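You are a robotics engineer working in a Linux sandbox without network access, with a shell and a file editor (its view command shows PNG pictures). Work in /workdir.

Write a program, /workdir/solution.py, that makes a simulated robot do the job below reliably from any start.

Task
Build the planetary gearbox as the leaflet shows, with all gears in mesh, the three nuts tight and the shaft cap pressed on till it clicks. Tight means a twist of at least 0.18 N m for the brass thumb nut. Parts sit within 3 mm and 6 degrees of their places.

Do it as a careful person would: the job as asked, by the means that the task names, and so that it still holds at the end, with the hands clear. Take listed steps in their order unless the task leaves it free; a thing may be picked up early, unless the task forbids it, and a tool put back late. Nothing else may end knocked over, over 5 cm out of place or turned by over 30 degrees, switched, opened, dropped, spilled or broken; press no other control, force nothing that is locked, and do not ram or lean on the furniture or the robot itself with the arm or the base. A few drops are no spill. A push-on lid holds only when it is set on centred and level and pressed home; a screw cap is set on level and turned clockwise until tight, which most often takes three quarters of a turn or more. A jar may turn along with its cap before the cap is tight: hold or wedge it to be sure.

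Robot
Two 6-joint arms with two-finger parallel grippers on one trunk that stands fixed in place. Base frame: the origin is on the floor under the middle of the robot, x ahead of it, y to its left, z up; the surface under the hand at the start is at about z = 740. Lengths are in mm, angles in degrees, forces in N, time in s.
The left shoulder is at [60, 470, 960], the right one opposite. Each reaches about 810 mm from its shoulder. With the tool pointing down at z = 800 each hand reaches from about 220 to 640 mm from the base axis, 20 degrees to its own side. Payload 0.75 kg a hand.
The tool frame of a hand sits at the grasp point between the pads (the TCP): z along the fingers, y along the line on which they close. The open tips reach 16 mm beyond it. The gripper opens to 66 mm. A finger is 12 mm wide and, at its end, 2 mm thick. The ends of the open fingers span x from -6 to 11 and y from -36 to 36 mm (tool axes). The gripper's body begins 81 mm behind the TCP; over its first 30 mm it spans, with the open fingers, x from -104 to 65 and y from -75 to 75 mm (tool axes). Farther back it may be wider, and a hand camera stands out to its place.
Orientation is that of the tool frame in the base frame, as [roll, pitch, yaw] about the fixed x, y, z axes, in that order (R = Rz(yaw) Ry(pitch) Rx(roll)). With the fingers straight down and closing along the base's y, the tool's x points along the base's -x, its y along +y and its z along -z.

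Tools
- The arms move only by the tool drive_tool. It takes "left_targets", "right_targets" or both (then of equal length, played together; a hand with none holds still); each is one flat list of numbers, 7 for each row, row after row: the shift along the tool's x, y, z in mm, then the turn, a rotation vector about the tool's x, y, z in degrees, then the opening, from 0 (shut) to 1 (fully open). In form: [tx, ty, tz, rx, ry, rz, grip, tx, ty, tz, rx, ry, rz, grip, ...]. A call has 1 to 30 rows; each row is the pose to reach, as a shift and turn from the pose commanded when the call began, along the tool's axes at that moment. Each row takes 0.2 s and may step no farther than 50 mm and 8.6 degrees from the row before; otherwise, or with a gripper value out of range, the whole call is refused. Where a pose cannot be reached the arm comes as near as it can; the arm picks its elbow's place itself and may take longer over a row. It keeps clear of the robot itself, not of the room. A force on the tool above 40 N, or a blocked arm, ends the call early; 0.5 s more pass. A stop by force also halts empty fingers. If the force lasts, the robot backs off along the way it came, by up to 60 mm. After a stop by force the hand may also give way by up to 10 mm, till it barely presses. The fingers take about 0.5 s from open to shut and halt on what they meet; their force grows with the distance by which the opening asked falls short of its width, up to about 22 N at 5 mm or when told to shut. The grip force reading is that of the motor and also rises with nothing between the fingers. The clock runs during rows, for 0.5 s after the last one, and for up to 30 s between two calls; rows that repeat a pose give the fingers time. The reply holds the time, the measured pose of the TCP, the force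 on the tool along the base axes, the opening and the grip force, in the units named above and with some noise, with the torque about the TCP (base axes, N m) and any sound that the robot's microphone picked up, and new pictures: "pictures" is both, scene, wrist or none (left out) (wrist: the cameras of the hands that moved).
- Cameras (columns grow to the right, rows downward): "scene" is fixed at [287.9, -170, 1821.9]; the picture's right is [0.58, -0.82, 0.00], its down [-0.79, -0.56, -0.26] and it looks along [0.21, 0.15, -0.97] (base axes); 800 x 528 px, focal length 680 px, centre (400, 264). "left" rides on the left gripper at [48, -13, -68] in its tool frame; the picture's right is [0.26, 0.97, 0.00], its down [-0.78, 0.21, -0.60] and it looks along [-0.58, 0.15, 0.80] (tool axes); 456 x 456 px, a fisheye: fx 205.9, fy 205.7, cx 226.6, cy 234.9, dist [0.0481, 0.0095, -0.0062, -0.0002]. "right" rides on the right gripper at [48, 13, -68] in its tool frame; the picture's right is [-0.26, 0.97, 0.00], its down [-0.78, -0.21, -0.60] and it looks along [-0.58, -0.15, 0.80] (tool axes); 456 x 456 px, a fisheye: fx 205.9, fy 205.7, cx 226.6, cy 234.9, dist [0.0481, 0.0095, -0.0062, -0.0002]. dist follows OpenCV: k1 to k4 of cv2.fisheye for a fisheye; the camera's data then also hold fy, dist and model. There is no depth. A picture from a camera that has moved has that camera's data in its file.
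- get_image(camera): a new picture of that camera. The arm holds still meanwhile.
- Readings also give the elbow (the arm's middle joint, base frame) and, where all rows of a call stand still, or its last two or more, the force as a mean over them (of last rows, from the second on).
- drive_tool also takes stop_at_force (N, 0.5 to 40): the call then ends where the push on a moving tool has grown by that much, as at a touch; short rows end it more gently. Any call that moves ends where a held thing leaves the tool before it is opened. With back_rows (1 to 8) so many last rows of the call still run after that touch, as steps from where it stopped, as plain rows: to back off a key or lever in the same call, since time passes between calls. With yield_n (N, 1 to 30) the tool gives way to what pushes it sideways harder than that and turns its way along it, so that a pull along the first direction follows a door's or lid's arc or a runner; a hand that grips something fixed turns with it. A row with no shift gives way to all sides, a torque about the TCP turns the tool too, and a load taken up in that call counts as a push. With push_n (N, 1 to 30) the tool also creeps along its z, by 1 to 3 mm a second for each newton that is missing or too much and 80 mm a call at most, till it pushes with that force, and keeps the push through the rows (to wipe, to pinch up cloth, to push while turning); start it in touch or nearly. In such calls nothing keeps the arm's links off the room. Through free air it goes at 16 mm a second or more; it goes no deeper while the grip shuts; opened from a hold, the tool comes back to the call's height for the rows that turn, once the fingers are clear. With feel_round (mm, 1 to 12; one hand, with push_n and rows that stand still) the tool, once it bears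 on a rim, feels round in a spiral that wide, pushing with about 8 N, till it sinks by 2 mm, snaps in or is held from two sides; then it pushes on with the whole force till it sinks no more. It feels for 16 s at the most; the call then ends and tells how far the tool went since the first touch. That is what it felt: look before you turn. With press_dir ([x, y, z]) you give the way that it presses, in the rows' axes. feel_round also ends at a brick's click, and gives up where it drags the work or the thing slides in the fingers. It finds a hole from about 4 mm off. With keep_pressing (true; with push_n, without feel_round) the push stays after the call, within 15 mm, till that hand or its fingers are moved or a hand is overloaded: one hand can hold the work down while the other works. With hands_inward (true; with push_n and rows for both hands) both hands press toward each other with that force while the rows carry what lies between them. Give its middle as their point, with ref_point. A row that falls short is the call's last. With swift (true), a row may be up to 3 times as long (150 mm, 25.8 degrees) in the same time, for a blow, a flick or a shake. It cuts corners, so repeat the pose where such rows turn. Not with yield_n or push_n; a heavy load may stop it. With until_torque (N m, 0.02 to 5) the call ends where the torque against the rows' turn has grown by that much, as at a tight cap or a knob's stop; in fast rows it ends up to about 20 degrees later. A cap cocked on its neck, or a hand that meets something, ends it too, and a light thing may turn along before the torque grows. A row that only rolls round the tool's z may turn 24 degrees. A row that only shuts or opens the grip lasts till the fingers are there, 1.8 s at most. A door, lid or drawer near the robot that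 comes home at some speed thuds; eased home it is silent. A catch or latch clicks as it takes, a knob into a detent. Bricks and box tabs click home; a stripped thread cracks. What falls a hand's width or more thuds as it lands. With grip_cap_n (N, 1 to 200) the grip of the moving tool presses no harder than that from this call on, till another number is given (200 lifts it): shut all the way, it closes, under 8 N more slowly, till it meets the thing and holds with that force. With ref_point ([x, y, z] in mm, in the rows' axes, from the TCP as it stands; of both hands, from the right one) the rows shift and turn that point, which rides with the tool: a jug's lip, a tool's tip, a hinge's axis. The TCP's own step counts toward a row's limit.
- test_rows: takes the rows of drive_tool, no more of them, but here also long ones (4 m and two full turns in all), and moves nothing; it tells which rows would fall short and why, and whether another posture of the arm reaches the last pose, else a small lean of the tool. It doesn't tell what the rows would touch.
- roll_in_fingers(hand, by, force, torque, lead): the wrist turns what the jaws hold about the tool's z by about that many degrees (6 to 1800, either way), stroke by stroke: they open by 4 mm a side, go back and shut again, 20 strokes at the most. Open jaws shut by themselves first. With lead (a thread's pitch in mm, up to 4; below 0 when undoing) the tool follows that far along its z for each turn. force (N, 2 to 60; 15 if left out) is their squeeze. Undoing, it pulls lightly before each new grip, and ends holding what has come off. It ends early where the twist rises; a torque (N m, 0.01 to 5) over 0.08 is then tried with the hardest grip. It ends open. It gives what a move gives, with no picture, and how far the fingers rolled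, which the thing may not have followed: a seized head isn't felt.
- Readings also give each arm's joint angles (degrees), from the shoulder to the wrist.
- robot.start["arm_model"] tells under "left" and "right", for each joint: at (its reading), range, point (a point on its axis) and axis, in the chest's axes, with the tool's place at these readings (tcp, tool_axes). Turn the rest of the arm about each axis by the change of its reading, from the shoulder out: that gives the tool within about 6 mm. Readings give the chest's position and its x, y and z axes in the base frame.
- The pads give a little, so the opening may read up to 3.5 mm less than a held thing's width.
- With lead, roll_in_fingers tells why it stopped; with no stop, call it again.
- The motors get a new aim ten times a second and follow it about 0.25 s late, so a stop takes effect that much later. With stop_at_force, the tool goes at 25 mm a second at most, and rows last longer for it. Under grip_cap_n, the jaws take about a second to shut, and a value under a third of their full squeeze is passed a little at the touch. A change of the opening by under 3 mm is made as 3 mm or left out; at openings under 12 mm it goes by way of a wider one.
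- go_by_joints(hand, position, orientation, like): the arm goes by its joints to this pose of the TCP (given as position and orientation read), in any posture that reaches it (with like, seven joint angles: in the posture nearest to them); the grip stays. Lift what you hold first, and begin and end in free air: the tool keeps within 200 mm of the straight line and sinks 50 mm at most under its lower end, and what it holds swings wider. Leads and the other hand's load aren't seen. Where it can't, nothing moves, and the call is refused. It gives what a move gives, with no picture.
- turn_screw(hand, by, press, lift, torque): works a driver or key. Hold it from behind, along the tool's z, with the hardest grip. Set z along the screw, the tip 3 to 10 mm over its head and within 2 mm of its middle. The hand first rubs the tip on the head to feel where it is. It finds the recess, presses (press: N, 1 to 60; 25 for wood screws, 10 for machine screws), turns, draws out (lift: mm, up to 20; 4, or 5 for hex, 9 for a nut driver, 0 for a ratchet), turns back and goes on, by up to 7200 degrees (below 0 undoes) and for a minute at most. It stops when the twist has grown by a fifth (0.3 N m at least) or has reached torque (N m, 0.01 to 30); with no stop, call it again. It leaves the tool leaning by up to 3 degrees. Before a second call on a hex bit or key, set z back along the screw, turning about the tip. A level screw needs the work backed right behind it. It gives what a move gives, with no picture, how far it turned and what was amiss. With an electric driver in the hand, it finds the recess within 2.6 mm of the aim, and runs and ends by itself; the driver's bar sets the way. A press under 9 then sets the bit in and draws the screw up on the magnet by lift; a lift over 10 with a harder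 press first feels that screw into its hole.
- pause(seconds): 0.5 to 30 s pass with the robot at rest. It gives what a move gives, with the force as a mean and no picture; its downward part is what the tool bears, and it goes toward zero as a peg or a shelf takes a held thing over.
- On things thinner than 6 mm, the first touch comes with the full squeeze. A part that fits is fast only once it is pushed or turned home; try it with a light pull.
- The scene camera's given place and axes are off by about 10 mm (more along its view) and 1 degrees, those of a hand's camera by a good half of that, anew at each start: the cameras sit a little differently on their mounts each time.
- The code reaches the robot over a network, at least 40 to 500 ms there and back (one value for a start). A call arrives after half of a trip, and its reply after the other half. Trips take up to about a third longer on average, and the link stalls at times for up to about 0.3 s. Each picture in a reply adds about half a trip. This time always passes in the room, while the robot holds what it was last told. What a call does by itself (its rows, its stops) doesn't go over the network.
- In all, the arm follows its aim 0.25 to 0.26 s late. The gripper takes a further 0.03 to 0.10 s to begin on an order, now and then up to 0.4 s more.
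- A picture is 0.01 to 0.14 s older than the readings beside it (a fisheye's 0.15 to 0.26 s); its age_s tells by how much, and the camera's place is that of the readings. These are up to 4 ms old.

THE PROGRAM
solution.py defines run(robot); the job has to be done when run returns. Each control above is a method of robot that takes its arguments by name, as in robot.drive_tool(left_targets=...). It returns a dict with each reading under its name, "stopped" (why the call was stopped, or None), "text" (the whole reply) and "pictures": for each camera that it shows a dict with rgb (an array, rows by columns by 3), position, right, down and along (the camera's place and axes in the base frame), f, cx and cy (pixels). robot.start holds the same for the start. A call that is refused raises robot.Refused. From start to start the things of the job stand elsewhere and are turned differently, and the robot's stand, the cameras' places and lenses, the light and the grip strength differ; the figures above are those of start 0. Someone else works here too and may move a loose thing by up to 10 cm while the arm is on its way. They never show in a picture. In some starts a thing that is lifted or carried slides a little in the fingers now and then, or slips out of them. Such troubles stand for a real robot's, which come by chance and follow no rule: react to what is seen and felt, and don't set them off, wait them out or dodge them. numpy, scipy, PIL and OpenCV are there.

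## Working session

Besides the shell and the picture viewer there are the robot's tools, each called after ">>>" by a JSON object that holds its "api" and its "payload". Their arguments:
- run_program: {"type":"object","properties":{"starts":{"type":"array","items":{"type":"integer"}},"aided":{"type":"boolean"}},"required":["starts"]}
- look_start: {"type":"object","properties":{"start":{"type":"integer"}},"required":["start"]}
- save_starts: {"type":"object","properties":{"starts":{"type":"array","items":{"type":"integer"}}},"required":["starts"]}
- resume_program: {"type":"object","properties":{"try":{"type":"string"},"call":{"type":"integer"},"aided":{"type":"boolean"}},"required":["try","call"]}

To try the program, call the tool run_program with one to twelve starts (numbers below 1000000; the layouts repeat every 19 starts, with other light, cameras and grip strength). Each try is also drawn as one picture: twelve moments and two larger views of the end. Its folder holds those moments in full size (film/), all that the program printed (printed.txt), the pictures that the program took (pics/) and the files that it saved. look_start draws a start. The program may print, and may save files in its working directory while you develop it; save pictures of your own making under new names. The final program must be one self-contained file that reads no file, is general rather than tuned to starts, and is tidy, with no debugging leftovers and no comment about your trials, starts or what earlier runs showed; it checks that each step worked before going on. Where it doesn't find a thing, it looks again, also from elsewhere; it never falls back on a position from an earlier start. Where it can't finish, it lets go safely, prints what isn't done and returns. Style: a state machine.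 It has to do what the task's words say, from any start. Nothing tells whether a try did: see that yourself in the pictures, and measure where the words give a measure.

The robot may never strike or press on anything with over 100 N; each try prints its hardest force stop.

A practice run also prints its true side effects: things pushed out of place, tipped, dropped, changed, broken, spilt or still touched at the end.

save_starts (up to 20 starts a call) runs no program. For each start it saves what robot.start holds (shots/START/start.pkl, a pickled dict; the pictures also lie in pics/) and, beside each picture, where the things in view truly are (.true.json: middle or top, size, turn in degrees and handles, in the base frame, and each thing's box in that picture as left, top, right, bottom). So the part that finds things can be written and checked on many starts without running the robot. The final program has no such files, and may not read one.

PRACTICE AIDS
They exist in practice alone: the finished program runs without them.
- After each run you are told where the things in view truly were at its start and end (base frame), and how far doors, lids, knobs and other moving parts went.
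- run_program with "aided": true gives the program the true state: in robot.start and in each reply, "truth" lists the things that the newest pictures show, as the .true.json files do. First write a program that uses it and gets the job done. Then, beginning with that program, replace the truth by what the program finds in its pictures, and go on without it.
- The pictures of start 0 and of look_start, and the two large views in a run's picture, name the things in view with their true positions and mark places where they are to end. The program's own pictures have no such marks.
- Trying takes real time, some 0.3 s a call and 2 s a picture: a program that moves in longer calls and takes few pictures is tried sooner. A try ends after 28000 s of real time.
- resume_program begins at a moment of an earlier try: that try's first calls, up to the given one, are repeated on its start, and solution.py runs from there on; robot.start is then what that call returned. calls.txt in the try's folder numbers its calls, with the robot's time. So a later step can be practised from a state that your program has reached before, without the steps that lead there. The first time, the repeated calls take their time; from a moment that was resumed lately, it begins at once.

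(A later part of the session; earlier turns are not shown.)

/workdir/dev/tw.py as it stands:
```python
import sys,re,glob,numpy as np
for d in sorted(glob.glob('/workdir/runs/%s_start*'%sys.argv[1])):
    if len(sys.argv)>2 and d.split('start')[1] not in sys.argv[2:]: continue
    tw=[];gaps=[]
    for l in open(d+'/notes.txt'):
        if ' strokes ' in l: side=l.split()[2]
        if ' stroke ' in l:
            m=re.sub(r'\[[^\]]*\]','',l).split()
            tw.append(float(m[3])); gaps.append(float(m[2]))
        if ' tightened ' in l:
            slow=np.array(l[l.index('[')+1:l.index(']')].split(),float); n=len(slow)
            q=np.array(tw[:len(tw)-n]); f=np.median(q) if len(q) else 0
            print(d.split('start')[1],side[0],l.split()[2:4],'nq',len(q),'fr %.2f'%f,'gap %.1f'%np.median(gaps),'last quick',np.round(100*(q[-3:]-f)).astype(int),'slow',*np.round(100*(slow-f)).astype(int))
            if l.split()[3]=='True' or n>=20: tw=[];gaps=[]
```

```bash
cd /workdir; cat src/e_plan.py src/f_survey.py
```

```text
# --------------------------------------------------------------------------------------
# Choosing hands, holds and places
# --------------------------------------------------------------------------------------
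TAKING_ROOM, LEAVING_ROOM = 14.0, 7.0
RELAY_COST, NO_WAY_COST = 5.0, 40.0
FIRST_TURN, STROKE_GAP = 36.0, 42.0


class Carry:
    """A way to carry a part: the hand, its hold, where the part is to go, and whether that is only a place on the way."""

    def __init__(self, hand, hold, goal, cost):
        self.hand, self.hold, self.goal, self.cost = hand, hold, goal, cost
        self.held = self.taken = inverse(hold.tool)
        self.relay, self.source = False, None

    def stand_up(self, part):
        """From now on count the fallen dowel in the fingers as a standing one, with its top toward the wrist."""
        top = DOWEL_TOPS[self.hold.azimuth]
        part.kind, part.frame = DOWEL, part.frame @ top
        self.held = self.taken = self.held @ top
        self.hold = Hold(-12 * UP, 0.0, 90 + self.hold.lean, self.hold.width)


def turned_goals(frame, period):
    """All poses in which a part that looks the same after this turn fills the frame."""
    return np.array([spun(frame, angle) for angle in np.arange(0.0, 359.0, period or 4.0)])


def posture(hand, tools):
    """What these poses cost: the arm's strain, an unhandy lean, a camera below the fingers, a slanting grip."""
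    lean = np.degrees(np.arccos(np.clip(-tools[..., 2, 2], -1, 1)))
    return (hand.strain(tools) + ((lean - 36) / 17) ** 2 + (2.5 * np.maximum(0.25 - tools[..., 2, 0], 0)) ** 2
            + (tools[..., 2, 1] / 0.17) ** 2)


def crowding(tool, gap, drums, floor=TABLE):
    """What it costs that the gripper comes this near to the drums and the floor."""
    fingers, body = (apply(tool, points) for points in gripper_points(round(gap)))
    room = min(fingers[:, 2].min() - floor + 5, body[:, 2].min() - min(BOARD, floor + 4) - 2, clearance(fingers, drums),
               clearance(fingers + 10 * UP, drums) - 3, clearance(body, drums) - 4)
    return 8.0 / room if room > 1.0 else 16.0 - 8.0 * room if room > -1.5 else np.inf


def ways_to_take(hand, part, drums, to_seat=False):
    """(cost, hold) for the different ways in which this hand can take a part, the best first."""
    kind, kept = part.kind, {}
    floor = min(BOARD, apply(part.frame, kind.outline)[:, 2].min())
    drums, tools = np.vstack([drums, part.drums]), part.frame @ kind.tools
    costs = posture(hand, tools) + [hold.cost for hold in kind.holds] + sum(10 * (tools[:, :3, 1] @ line) ** 8 for line in part.failed_grips)
    costs[[to_seat and hold.wobble > NO_WAY_COST for hold in kind.holds]] = np.inf
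    sides = np.sign(hand.joints_for(tools)[:, 5])
    for index in np.argsort(costs)[:(costs < NO_WAY_COST).sum()]:
        hold = kind.holds[index]
        group = sides[index], hold.lean, hold.width, round(hold.azimuth % kind.period if kind.period else 0)
        least = kept.get(group, (np.inf,))[0]
        if costs[index] + 0.6 < least:
            cost = costs[index] + crowding(tools[index], hold.width + TAKING_ROOM, drums, floor)
            if cost < least:
                kept[group] = cost, hold
    return sorted(kept.values(), key=lambda way: way[0])


def way_to_leave(hand, tool, width, goals, drums, side, twist=0.0, limit=NO_WAY_COST):
    """The cost and the goal at which a part is best let go, given the tool's pose in the part's frame.

    With twist, the hand must be able to turn the part on by that much.
    """
    ends = [goals @ pose(axes=about_z(angle)) @ tool for angle in {0.0, -twist}]
    sides = [np.sign(hand.joints_for(tools)[:, 5]) for tools in ends]
    costs = np.mean([posture(hand, tools) for tools in ends], 0) + 2.5 * (sides[0] != side)
    costs[sides[0] != sides[-1]] = np.inf
    best = limit, None
    for index in np.argsort(costs):
        if costs[index] + 0.3 >= best[0]:
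            break
        cost = costs[index] + max(crowding(tools[index], width + LEAVING_ROOM, drums) for tools in ends)
        if cost < best[0]:
            best = cost, goals[index]
    return best


def best_carry(takings, part, goals, drums, twist=0.0, limit=NO_WAY_COST, seating=True):
    """The best way to bring a part to one of the goals, or None. takings holds each hand's ways to take it."""
    best = None
    for hand, ways in takings.items():
        for cost, hold in ways:
            cost += hold.wobble if seating else 0.0
            if cost >= limit:
                continue
            side = np.sign(hand.joints_for(part.frame @ hold.tool)[5])
            rest, goal = way_to_leave(hand, hold.tool, hold.width, goals, drums, side, twist, limit - cost)
            if goal is not None:
                best, limit = Carry(hand, hold, goal, cost + rest), cost + rest
    return best


def resting_poses(part, spot):
    """Poses in which a part can be laid down at a spot, each with all the poses that look like it."""
    kind = part.kind
    upright = [pose(spot + kind.depth * UP, about_z(angle)) for angle in np.arange(0.0, max(kind.period, 1), 30.0)]
    poses = [turned_goals(frame, kind.period if kind.period > 60 else 0) for frame in upright]
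    if lean_of(part.frame) > 55:
        poses += [[pose(spot + kind.radius * UP, about_z(angle) @ part.frame[:3, :3]) @ pose(kind.depth / 2 * UP)]
                  for angle in np.arange(0.0, 360.0, 30.0)]
    return [np.array(frames) for frames in poses]


def plan_carry(hands, part, goals, drums, twist, rests):
    """The best way to bring a part to a goal, or to a resting pose from which the rest of the way is easier."""
    takings = {hand: ways_to_take(hand, part, drums) for hand in hands}
    best = best_carry(takings, part, goals, drums, twist)
    least = min([ways[0][0] for ways in takings.values() if ways], default=np.inf) + RELAY_COST + 3
    for frames in rests:
        limit = best.cost if best else 2 * NO_WAY_COST
        if limit < least:
            break
        first = best_carry(takings, part, frames, drums, limit=min(NO_WAY_COST, limit - RELAY_COST - 2), seating=False)
        if first:
            resting = Part(part.kind, frames[0])
            second = best_carry({hand: ways_to_take(hand, resting, drums, True) for hand in hands}, resting, goals, drums, twist)
            first.cost += RELAY_COST + (second.cost if second else NO_WAY_COST + length(resting.place) / 20)
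            if first.cost < limit:
                best, first.relay = first, True
    return best


def nut_tool(top, azimuth, lean):
    return pose(top) @ Hold(-6.5 * UP, azimuth, lean, 0.0).tool


def plan_strokes(hand, top, drums):
    """(cost, lean, first azimuth, last azimuth) of the best clockwise swing of this hand about a nut."""
    best = np.inf, None, None, None
    azimuths = hand.bearing_to(top) + np.arange(110.0, -111.0, -2.0)
    for lean in LEANS:
        tools = np.array([nut_tool(top, azimuth, lean) for azimuth in azimuths])
        costs = posture(hand, tools)
        for index in np.flatnonzero(np.isfinite(costs)):
            costs[index] += crowding(tools[index], STROKE_GAP + 4, drums)
        costs[np.flatnonzero(abs(np.diff(hand.joints_for(tools)[:, 5])) > 90)] = np.inf
        for count in (24, 20, 16, 12):
            worst = np.lib.stride_tricks.sliding_window_view(costs, count).max(1) + 200 / count
            if worst.min() < best[0]:
                best = worst.min(), lean, azimuths[worst.argmin()], azimuths[worst.argmin() + count - 1]
    return best


def gripper_hull(tool, gap):
    fingers, body = gripper_points(round(gap))
    return apply(tool, np.vstack([fingers[::5], body, body - 35 * UP, body * (0.5, 0.5, 1) - 80 * UP]))


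def plan_touch(hand, spots, drums, others=NO_LOAD):
    """(cost, tool) for pressing with shut fingers on the handiest of these spots, away from the other gripper's points."""
    tools = np.array([pose(spot - axes @ CORNER, axes) for spot in spots for swing in (-55, -35, -18, 18, 35, 55) for lean in LEANS[:-1]
                      for axes in [tool_axes(hand.bearing_to(spot) + swing, lean)]])
    costs, best = hand.strain(tools) + ((1 + tools[:, 2, 2]) / 0.2) ** 2, (np.inf, None)
    for index in np.argsort(costs):
        if costs[index] + 0.3 >= best[0]:
            break
        apart = cdist(gripper_hull(tools[index], 3), others).min(initial=200.0)
        cost = costs[index] + crowding(tools[index], 3, drums) + (60 / (apart - 22) if apart > 24 else np.inf)
        if cost < best[0]:
            best = cost, tools[index]
    return best


# --------------------------------------------------------------------------------------
# Finding loose parts by their colours, and measuring them by their edges
# --------------------------------------------------------------------------------------
class Look:
    """The inner and outer radius of a part's top face, and the run of tints that it takes on, with their spread."""

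    def __init__(self, inner, outer, spread, *tints):
        self.inner, self.outer, self.spread = inner, outer, spread
        self.tints = np.float32(np.vstack([np.linspace(first, second, 5) for first, second in zip(tints, tints[1:])]))

    def likeness(self, tints):
        flat = tints.reshape(-1, 3).T
        apart = ((self.tints ** 2).sum(1)[:, None] - 2 * self.tints @ flat).min(0) + (flat ** 2).sum(0)
        return np.exp(-apart / self.spread ** 2).reshape(tints.shape[:-1])


LOOKS = {COVER: Look(9, 17, 0.13, (-0.11, 0.24, 0.01), (-0.11, 0.25, 0.14)),
         RING: Look(54, 63, 0.3, (0.65, 0.2, -0.2), (1.1, 0.2, -0.27)),
         CRANK: Look(7, 13, 0.35, (-0.8, -0.42, 0.06), (-1.5, -0.52, -0.05)),
         SUN: Look(8, 17, 0.22, (0.05, -0.78, 0.03), (0.07, -1.25, 0.0)),
         PLANET: Look(6, 17, 0.3, (-0.6, 0.24, 0.06), (-1.35, 0.25, 0.0)),
         BEARING: Look(5.5, 10, 0.16, (-0.2, 0.47, -0.03), (-0.37, 0.72, -0.15)),
         CAP: Look(0, 8.0, 0.12, (0.27, -0.03, 0.02), (0.48, -0.55, -0.07), (0.48, -0.3, -0.2), (0.36, -0.2, -0.06)),
         NUT: Look(4.5, 12, 0.13, (0.1, -0.55, -0.08), (0.0, -0.35, 0.07), (-0.12, -0.12, 0.16), (-0.13, 0.22, 0.19)),
         DOWEL: Look(0, 3.5, 0.11, (-0.09, 0.21, -0.08), (-0.11, 0.26, 0.14))}
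LOOKS_LIKE = {NUT: SUN, CAP: RING, DOWEL: BEARING}
WORKTOP = Look(0, 0, 0.17, (0.0, 0.0, -0.25), (0.0, 0.0, 0.0), (0.07, -0.05, 0.08), (0.0, 0.03, 0.12))
SEARCH_STEP = 2.0


def mean_in(image, inner, outer):
    """At each point of a search grid, the mean between two radii."""
    apart = np.linalg.norm(level_grid(ORIGIN, SEARCH_STEP * np.ceil(outer / SEARCH_STEP), SEARCH_STEP), axis=-1)
    kernel = np.float32((apart >= inner) & (apart <= outer))
    return cv2.filter2D(image, -1, kernel / kernel.sum(), borderType=cv2.BORDER_CONSTANT)


def room_on(grid, drums):
    """How far each point of a search grid is from the nearest drum."""
    clear = np.ones(grid.shape[:2], np.uint8)
    for x, y, _, radius in drums:
        middle = np.round(((x, y) - grid[0, 0, :2]) / SEARCH_STEP)
        cv2.circle(clear, (int(middle[0]), int(middle[1])), round(radius / SEARCH_STEP), 0, -1)
    return SEARCH_STEP * np.minimum(cv2.distanceTransform(clear, cv2.DIST_L2, 5), 200)


def views_of(grid, shots):
    """For each picture that shows some of a level grid: the picture, that window of the grid, its pixels and their weights."""
    for shot in shots:
        window = tuple(slice(*np.searchsorted(line, (middle - 300, middle + 300)))
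                       for line, middle in ((grid[:, 0, 1], shot.eye[1]), (grid[0, :, 0], shot.eye[0])))
        if grid[window].size:
            pixels = shot.pixels(grid[window])
            nearness = np.exp(-(np.linalg.norm(grid[window] - shot.eye, axis=-1) / 240) ** 3)
            yield shot, window, pixels, np.float32(nearness * (sample(shot.free, pixels) > 3))


def sight(kind, shots, middle, reach, known, taken):
    """(score, part) for what looks like this kind of part on the floor round the middle, the best first.

    It should have bare worktop or known drums around it, and lie clear of the taken drums.
    """
    look = LOOKS[kind]
    grid = level_grid(middle + kind.depth * UP, reach, SEARCH_STEP)
    total, weights = np.zeros(grid.shape[:2]), np.full(grid.shape[:2], 0.08)
    room, unknown = room_on(grid, taken), room_on(grid, known) > 0
    for shot, window, pixels, nearness in views_of(grid, shots):
        seen, tints = np.float32(nearness > 0), sample(shot.tint, pixels)
        likeness = look.likeness(tints)
        strange = np.maximum(1.5 * likeness, (1 - WORKTOP.likeness(tints)) * unknown[window])
        face, face_seen = (mean_in(image, look.inner, look.outer) for image in (likeness * seen, seen))
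        around, around_seen = (mean_in(image, look.outer + 7, look.outer + 13) for image in (strange * seen, seen))
        score = face / (face_seen + 0.05) * np.clip(1 - around / (around_seen + 0.05), 0, 1)
        weight = face_seen ** 3 * cv2.dilate(nearness, np.ones((5, 5)))
        total[window] += weight * (score + cv2.dilate(score, np.ones((5, 5)))) / 2
        weights[window] += weight
    score = cv2.GaussianBlur(total / weights, (0, 0), 1.0)
    if kind is not RING:
        score *= (room > min(look.outer, 6)) * np.clip(room / (look.outer + 12), 0.6, 1)
    found = []
    while len(found) < 8 and score.max() > 0.12:
        place = grid[np.unravel_index(score.argmax(), score.shape)]
        share, frame = rough_frame(kind, shots, place)
        found.append((score.max() * share, Part(kind, frame)))
        score[np.linalg.norm(grid - place, axis=-1) < 2 * look.outer + 6] = 0
    return sorted(found, key=lambda pair: -pair[0])


def rough_frame(kind, shots, place):
    """A level frame at the place, turned so that the part's arms lie on its colour, and the share of them that does."""
    if kind.period < 60:
        return 1.0, pose(place)
    bulk = np.array(kind.shape.bulk)
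    arms = bulk[(bulk[:, 2] == 0) & bulk[:, :2].any(1), :3]
    frames = [pose(place, about_z(angle)) for angle in np.arange(0.0, kind.period, 3.0)]
    points = np.array([apply(frame, arms) for frame in frames])
    weights = np.array([shot.sees(points) / length(shot.eye - place) ** 4 for shot in shots]) + 1e-16
    likeness = [LOOKS[kind].likeness(sample(shot.tint, shot.pixels(points))) for shot in shots]
    shares = ndimage.gaussian_filter1d(np.average(likeness, 0, weights).mean(1), 2.0, mode="wrap")
    return shares.max(), frames[shares.argmax()]


def mosaic(shots, grid, values, unseen):
    """At each point of a search grid, the mean of values(picture, pixels) over the pictures that show it."""
    total, weights = np.full(grid.shape[:2], 0.05 * unseen), np.full(grid.shape[:2], 0.05)
    for shot, window, pixels, nearness in views_of(grid, shots):
        weight = cv2.erode(nearness, np.ones((5, 5))) ** 2
        total[window] += weight * values(shot, pixels)
        weights[window] += weight
    return total / weights


def sight_fallen(shots, floor, taken):
    """Like sight, for a dowel that lies on this search grid: a short bar, bluer or brighter than all that is round it."""
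    grid, angles = floor + 5 * UP, np.arange(0.0, 180.0, 10.0)
    image = np.float32(mosaic(shots, grid, lambda shot, pixels: np.minimum(sample(shot.tint, pixels), 0.27) @ (0, 1, 1), 0.0))
    steel = mosaic(shots, grid, lambda shot, pixels: LOOKS[DOWEL].likeness(sample(shot.tint, pixels)), 0.0)
    offsets, room, scores = level_grid(ORIGIN, 24, SEARCH_STEP), room_on(grid, taken), []
    around = cv2.dilate(mean_in(np.where(room > 5, image, np.minimum(image, 0)), 0, 4), np.uint8(abs(np.linalg.norm(offsets, axis=-1) - 23) < 1.5))

    def mean(area):
        return cv2.filter2D(image, -1, np.float32(area) / area.sum(), borderType=cv2.BORDER_REPLICATE)
    for angle in angles:
        along, aside = offsets @ toward(angle), offsets @ toward(angle + 90)
        halves = [mean((abs(along - 8 * side) < 5) & (abs(aside) < 2.5)) for side in (-1, 1)]
        beside = [mean((abs(along) < 12) & (abs(aside - 8 * side) < 2)) for side in (-1, 1)]
        scores.append(np.min(halves, 0) - np.max([*beside, around], 0))
    score = np.max(scores, 0) / 0.2 * mean_in(steel, 0, 3) * (room > 3)
    found = []
    while len(found) < 3 and score.max() > 0.3:
        cell = np.unravel_index(score.argmax(), score.shape)
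        frame = pose(floor[cell] + FALLEN.depth * UP, about_z(angles[np.argmax(scores, 0)[cell]]))
        found.append((score.max(), Part(FALLEN, frame)))
        score[np.linalg.norm(grid - grid[cell], axis=-1) < 25] = 0
    return found


def roughness(shot, pixels):
    """How much a picture shows at these pixels of a search grid besides bare worktop."""
    soft = cv2.GaussianBlur(shot.tint, (0, 0), 0.9) * np.float32((2.0, 2.0, 3.3))
    lines = np.linalg.norm(soft - cv2.GaussianBlur(soft, (0, 0), 2.2), axis=-1) / 0.035
    return mean_in(np.clip(np.maximum(sample(lines, pixels), 2 - 3 * WORKTOP.likeness(sample(shot.tint, pixels))), 0, 2), 0, 5)


def board_edges(shots, grid):
    """Drums along the inside of the board's edges: the first long lines round the base where the tint changes."""
    redness = mosaic(shots, grid, lambda shot, pixels: sample(shot.tint, pixels) @ (1.0, -0.3, 0.0), 0.0)
    middle, ends = len(grid) // 2, []
    for image, reach in ((redness, 150), (redness.T, 60)):
        steps = abs(ndimage.gaussian_filter1d(image[middle - reach:middle + reach], 1.2, axis=1, order=1))
        steps = np.quantile(steps, 0.2, axis=0)
        for side in (-1, 1):
            outward = steps[middle::side]
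            ends.append(side * (SEARCH_STEP * np.argmax(outward > 0.45 * outward.max()) - 12))
    corners = grid[middle, middle] + [(ends[i], ends[j], 0) for i, j in ((0, 2), (1, 2), (1, 3), (0, 3), (0, 2))]
    middles = np.vstack([np.linspace(first, second, int(length(second - first) / 10) + 2) for first, second in zip(corners, corners[1:])])
    return np.c_[middles, np.full(len(middles), 15.0)]


def hex_turn(shot, top):
    """By how many teeth the flats of the sun's hexagon are turned from the x of its top's frame, in a picture from above."""
    flats = np.arange(0.0, 360.0, 60.0) + np.array([[0.0], [20.0], [40.0]])
    outline = toward(flats) + np.linspace(-0.5, 0.5, 7)[:, None, None, None] * toward(flats + 90)
    shifts = level_grid(ORIGIN, 2.1, 0.3).reshape(-1, 1, 1, 1, 3)
    inside, outside = (sample(shot.plane("yellow"), shot.pixels(apply(top, shifts + radius * outline))) for radius in (5.3, 6.5))
    return (inside - outside).mean((1, 3)).max(0).argmax()


RESTING_TILTS = {SUN: (26,), PLANET: (16,), RING: (7,), BEARING: (18,), NUT: (18, 36), CAP: (28, 90)}


def best_fit(shots, kind, starts, others, tilt=5.0, reaches=(6, 4, 3, 2, 1.5)):
    """The fit from these starting poses that matches the most edges."""
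    spread = (0.01, 0.01, 5, 4, 4, 4) if kind is DOWEL else (tilt, tilt, 5, 4, 4, 4)
    return best_of(fit_shape(shots, kind.shape, frame, spread, reaches, others) for frame in starts)


def tooth_phases(kind, frame):
    return [spun(frame, angle) for angle in (np.arange(3) * kind.period / 3 if 0 < kind.period < 60 else [0.0])]


def measure(kind, shots, rough, others):
    """A loose part's pose from close views, the last of them from above, however it is tilted."""
    if kind is FALLEN:
        return fit_shape(shots, kind.shape, rough, (0.01, 0.01, 5, 4, 4, 0.4), (6, 4, 3, 2, 1.5), others)
    ray = (shots[-1].eye - rough[:3, 3]) / (shots[-1].eye - rough[:3, 3])[2]
    fit = best_fit(shots, kind, [frame for rise in (-7, 0, 6) for frame in tooth_phases(kind, shifted(rough, rise * ray))], others)
    if fit.share < 0.8 and kind in RESTING_TILTS:
        starts = [frame for tilt in RESTING_TILTS[kind] for axis in toward(np.arange(0.0, 360.0, 60 if tilt < 30 else 30))
                  for rise in (-6, 1) for frame in tooth_phases(kind, pose(
                      rough[:3, 3] + (rise - kind.depth / 3) * ray, turn(tilt * axis) @ rough[:3, :3]) @ pose(kind.depth / 3 * UP))]
        fit = best_of((fit, best_fit(shots, kind, starts, others)))
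    if fit.share < 0.65:
        starts = [frame for shift in 3 * toward(np.arange(0.0, 360.0, 45.0)) for frame in tooth_phases(kind, shifted(fit.frame, shift))]
        fit = best_of((fit, best_fit(shots, kind, starts, others)))
    fit = best_fit(shots, kind, tooth_phases(kind, fit.frame), others, reaches=(3, 2, 1.5))
    level = fit_shape(shots, kind.shape, levelled(fit.frame), (0.01, 0.01, 5, 4, 4, 4), (3, 2, 1.5), others)
    return level if lean_of(fit.frame) < 140 / kind.radius and level.count > 0.8 * fit.count else fit
```

```bash
cd /workdir && python3 dev/tw.py 061 | cut -c1-260; ls runs | tail -30; cat dev/harness.py; cat dev/x61.py
```

```text
1000 l ['True', 'True'] nq 51 fr 0.06 gap 24.4 last quick [ 2 -3 37] slow 32 23 16 19 23 20 18 28
1000 l ['True', 'True'] nq 52 fr 0.07 gap 24.4 last quick [ 5 13 10] slow 12 31 24 11 31 22 25 31
1000 r ['True', 'True'] nq 52 fr 0.07 gap 24.4 last quick [ 5 12 27] slow 19 26 22 21 18 16 20 24
1001 l ['True', 'True'] nq 52 fr 0.08 gap 25.0 last quick [ 4  3 13] slow 12 13 16 20 14 16 16 16 22
1001 l ['True', 'False'] nq 65 fr 0.07 gap 24.6 last quick [10  7  4] slow 2 10 12 11 10 16 11 10 7 4 4 7 5 -1 0 12 5 -1 -2 -5
1001 r ['True', 'False'] nq 52 fr 0.07 gap 24.6 last quick [ 1 12 17] slow 11 17 14 14 13 18 13 14 3 8 10 13 11 12 12 12 10 14 14 17
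1002 l ['True', 'True'] nq 57 fr 0.08 gap 24.7 last quick [ 1 -1  7] slow 1 11 5 8 12 11 12 19 9 21
1002 l ['True', 'True'] nq 52 fr 0.07 gap 24.6 last quick [ 4  6 14] slow 9 30 14 13 10 16 23 14
1002 r ['True', 'True'] nq 97 fr 0.07 gap 24.5 last quick [ 9 10  4] slow 9 11 8 18 16 14 16 24
1003 l ['True', 'True'] nq 52 fr 0.10 gap 24.7 last quick [ 5  6 18] slow 14 16 20 18 28 22 24 22
1003 l ['True', 'True'] nq 57 fr 0.06 gap 24.4 last quick [0 6 2] slow 20 17 0 0 6 5 7 0 6 3 11 17 12 11 21
1003 r ['True', 'True'] nq 52 fr 0.07 gap 24.7 last quick [ 1 16 18] slow 22 20 21 22 19 20 20 15
1004 l ['True', 'True'] nq 53 fr 0.06 gap 24.5 last quick [ 7 11  6] slow 6 15 14 11 19 18 24 16
1004 l ['True', 'True'] nq 53 fr 0.07 gap 24.5 last quick [19  6  2] slow 2 6 10 13 2 16 27 19
1004 r ['True', 'False'] nq 110 fr 0.08 gap 24.5 last quick [ 5  6 13] slow 27 15 12 9 0 12 10 14 4 8 6 7 14
1004 r ['True', 'True'] nq 110 fr 0.08 gap 24.5 last quick [ 5  6 13] slow 27 15 12 9 0 12 10 14 4 8 6 7 14 20
1005 l ['True', 'True'] nq 52 fr 0.08 gap 24.6 last quick [-2 15 13] slow 24 1 9 12 8 6 2 6 13 7 13 1 11 1 21
1005 r ['True', 'True'] nq 53 fr 0.06 gap 24.6 last quick [ 5  6 15] slow 25 24 30 28 24 25 30 27
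1005 r ['True', 'True'] nq 52 fr 0.04 gap 24.6 last quick [-3  2 29] slow 20 28 12 15 16 16 18 19
1006 l ['True', 'True'] nq 52 fr 0.07 gap 24.5 last quick [-2 14 28] slow 24 24 14 18 20 12 20 8
1006 r ['True', 'True'] nq 53 fr 0.08 gap 24.5 last quick [ 3 14 24] slow 13 7 10 24 18 23 21 24
1006 r ['True', 'True'] nq 53 fr 0.05 gap 24.5 last quick [ 2 19 14] slow 21 15 10 23 20 24 25 32
1007 l ['True', 'True'] nq 52 fr 0.10 gap 24.5 last quick [-1 12 16] slow 4 15 5 4 8 7 16 7 16 18 4 18
1007 l ['True', 'True'] nq 51 fr 0.06 gap 24.5 last quick [ 1 11 19] slow 21 24 14 24 6 13 11 6
1007 r ['True', 'True'] nq 52 fr 0.05 gap 24.5 last quick [ 0  2 22] slow 16 18 17 12 16 14 22 21
1008 l ['True', 'True'] nq 65 fr 0.09 gap 24.6 last quick [ 2 18 11] slow 28 18 24 16 23 29 23 24
1008 r ['True', 'True'] nq 52 fr 0.09 gap 24.6 last quick [ 0  2 21] slow 22 13 10 16 19 19 22 30
1008 r ['True', 'True'] nq 68 fr 0.06 gap 24.6 last quick [10 14  9] slow 17 23 31 19 25 32 20 26
1009 l ['True', 'True'] nq 52 fr 0.07 gap 24.7 last quick [ 0 15 28] slow 17 21 24 24 15 17 18 10
1009 l ['True', 'False'] nq 59 fr 0.05 gap 24.7 last quick [9 7 7] slow 6 0 4 7 7 4 5 3 6 7 3 -2 2 5 11 12 8 12 20 8
1009 r ['True', 'True'] nq 53 fr 0.07 gap 24.7 last quick [ 1 18 10] slow 21 19 15 21 17 12 13 14
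1010 l ['True', 'True'] nq 52 fr 0.08 gap 24.4 last quick [-1  7 36] slow 29 35 27 36 27 27 27 28
1010 r ['True', 'True'] nq 53 fr 0.05 gap 24.4 last quick [ 6 13 15] slow 16 18 20 26 16 24 32 29
1010 r ['True', 'True'] nq 52 fr 0.09 gap 24.4 last quick [ 1  2 34] slow 31 20 22 27 20 8 11 15
1011 l ['True', 'True'] nq 76 fr 0.07 gap 24.5 last quick [10  6 13] slow 11 10 11 11 8 14 14 23 22
1011 l ['True', 'True'] nq 52 fr 0.06 gap 24.5 last quick [ 7 12 16] slow 11 13 12 4 21 15 14 32
1011 r ['True', 'True'] nq 65 fr 0.09 gap 24.5 last quick [-1 14 11] slow 17 18 19 25 21 22 20 14
059_start120
059_start121
059_start122
059_start125
060_start114
060_start115
060_start118
060_start119
060_start120
060_start121
060_start125
060_start128
061_start1000
061_start1001
061_start1002
061_start1003
061_start1004
061_start1005
061_start1006
061_start1007
061_start1008
061_start1009
061_start1010
061_start1011
062_start1001
062_start1003
062_start1007
062_start1009
062_start1010
062_start74


# ---------------- development harness ----------------
import gzip, pickle, os, time, traceback
np.set_printoptions(precision=2, suppress=True, linewidth=200)
LOG = []
NOTES = []


def note(*a):
    NOTES.append('%4d ' % Spy.calls + ' '.join(str(np.round(x, 2)) if isinstance(x, (float, np.ndarray, np.floating)) else str(x) for x in a))


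class Spy:
    calls = 0
    truth = None

    def __init__(self, robot):
        self.robot = robot
        self.start = robot.start
        self.Refused = robot.Refused
        Spy.truth = robot.start.get('truth')

    def __getattr__(self, name):
        if name.startswith('__'):
        def call(**k):
            r = getattr(self.robot, name)(**k)
            Spy.calls += 1
            if r.get('truth'):
                Spy.truth = r['truth']
            LOG.append(dict(kind='call', n=Spy.calls, name=name, k=k, r={a: b for a, b in r.items() if a != 'pictures'}))
            return r
        return call


_shot = Hand.shot


def settle_entry(e):
    e['marks'] = [apply(m[1], edges_in_view(e['shot'], *m)[:, :3]).astype(np.float32) if isinstance(m, tuple) else m for m in e['marks']]
    del e['shot']


def _logged(self, reply=None):
    s = _shot(self, reply)
    s.n = Spy.calls
    LOG.append(dict(kind='shot', n=Spy.calls, side=self.side, jpg=cv2.imencode('.jpg', s.rgb.astype(np.uint8), [cv2.IMWRITE_JPEG_QUALITY, 97, cv2.IMWRITE_JPEG_SAMPLING_FACTOR, cv2.IMWRITE_JPEG_SAMPLING_FACTOR_444])[1], joints=s.joints, gap=s.gap,
                    camera=s.camera, mount=s.mount, truth=Spy.truth, marks=[], shot=s))
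    s.marks = LOG[-1]['marks']
    for e in [e for e in LOG if 'shot' in e][:-24]:
        settle_entry(e)
    return s


Hand.shot = _logged


def checkpoint(name, state):
    hands = [h for h in (state.values() if isinstance(state, dict) else vars(state).values()) if isinstance(h, Hand)]
    for h in (state.get('hands', []) if isinstance(state, dict) else getattr(state, 'hands', [])):
        hands.append(h)

    class P(pickle.Pickler):
        def persistent_id(self, o):
            if isinstance(o, Spy):
                return 'robot'
            if isinstance(o, Lens):
                return 'lens'
            if isinstance(o, Seat):
                return 'seat %d' % SEATS.index(o)
            if isinstance(o, Kind):
                return 'class ' + [k for k, v in globals().items() if v is o][0]
            if isinstance(o, type) and o.__name__ in globals() and globals()[o.__name__] is o and o.__module__ == __name__:
                return 'class ' + o.__name__
    with gzip.open(f'cp_{name}.pkl', 'wb', 1) as f:
        P(f).dump((Spy.calls, state))


def restore(path, robot):
    lens = Lens(pickle.load(open('/workdir/shots/0/start.pkl', 'rb'))['pictures']['left'])

    class U(pickle.Unpickler):
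        def persistent_load(self, i):
            return robot if i == 'robot' else lens if i == 'lens' else SEATS[int(i[5:])] if i.startswith('seat') else globals()[i[6:]]
    Spy.calls, state = U((gzip.open if open(path, 'rb').read(2) == b'\x1f\x8b' else open)(path, 'rb')).load()
    return state


def truths(name):
    th = Spy.truth['things'] if isinstance(Spy.truth, dict) else Spy.truth
    return [t for t in th if name in t['name']]


STOP_AT = 99
MAX_SETBACKS = 99
_print = print


def print(*a):
    note('PRINT', *a)


class Enough(Exception):
    pass


def dev_hook(job, state):
    name = state.__name__
    if name in ('choose', 'tighten', 'press_cap', 'search', 'finish', 'survey', 'hover', 'check', 'locate'):
        checkpoint(f'{Spy.calls}_{name}', job)
        flush()
    if name == 'choose' and job.step >= STOP_AT or job.setbacks > MAX_SETBACKS:
        checkpoint(f'{Spy.calls}_end_{name}', job)
        raise Enough()


def flush():
    open('notes.txt', 'w').write('\n'.join(NOTES) + '\n')


def main(robot):
    job = Job(robot)
    job.run(job.calibrate)


def run(robot):
    t0 = time.time()
    try:
        main(Spy(robot))
    except Enough:
        pass
    except Exception:
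        NOTES.append(traceback.format_exc())
        _print(traceback.format_exc()[-600:])
    for e in LOG:
        if 'shot' in e:
            settle_entry(e)
    pickle.dump(LOG, open('log.pkl', 'wb'))
    open('notes.txt', 'w').write('\n'.join(NOTES) + '\n')
    _print([l for l in NOTES if '==' in l][-1:], sum('!!' in l for l in NOTES), 'setbacks', 'calls', Spy.calls, 'real', round(time.time() - t0), 'cpu', round(time.process_time()))
MAX_SETBACKS = 11
```

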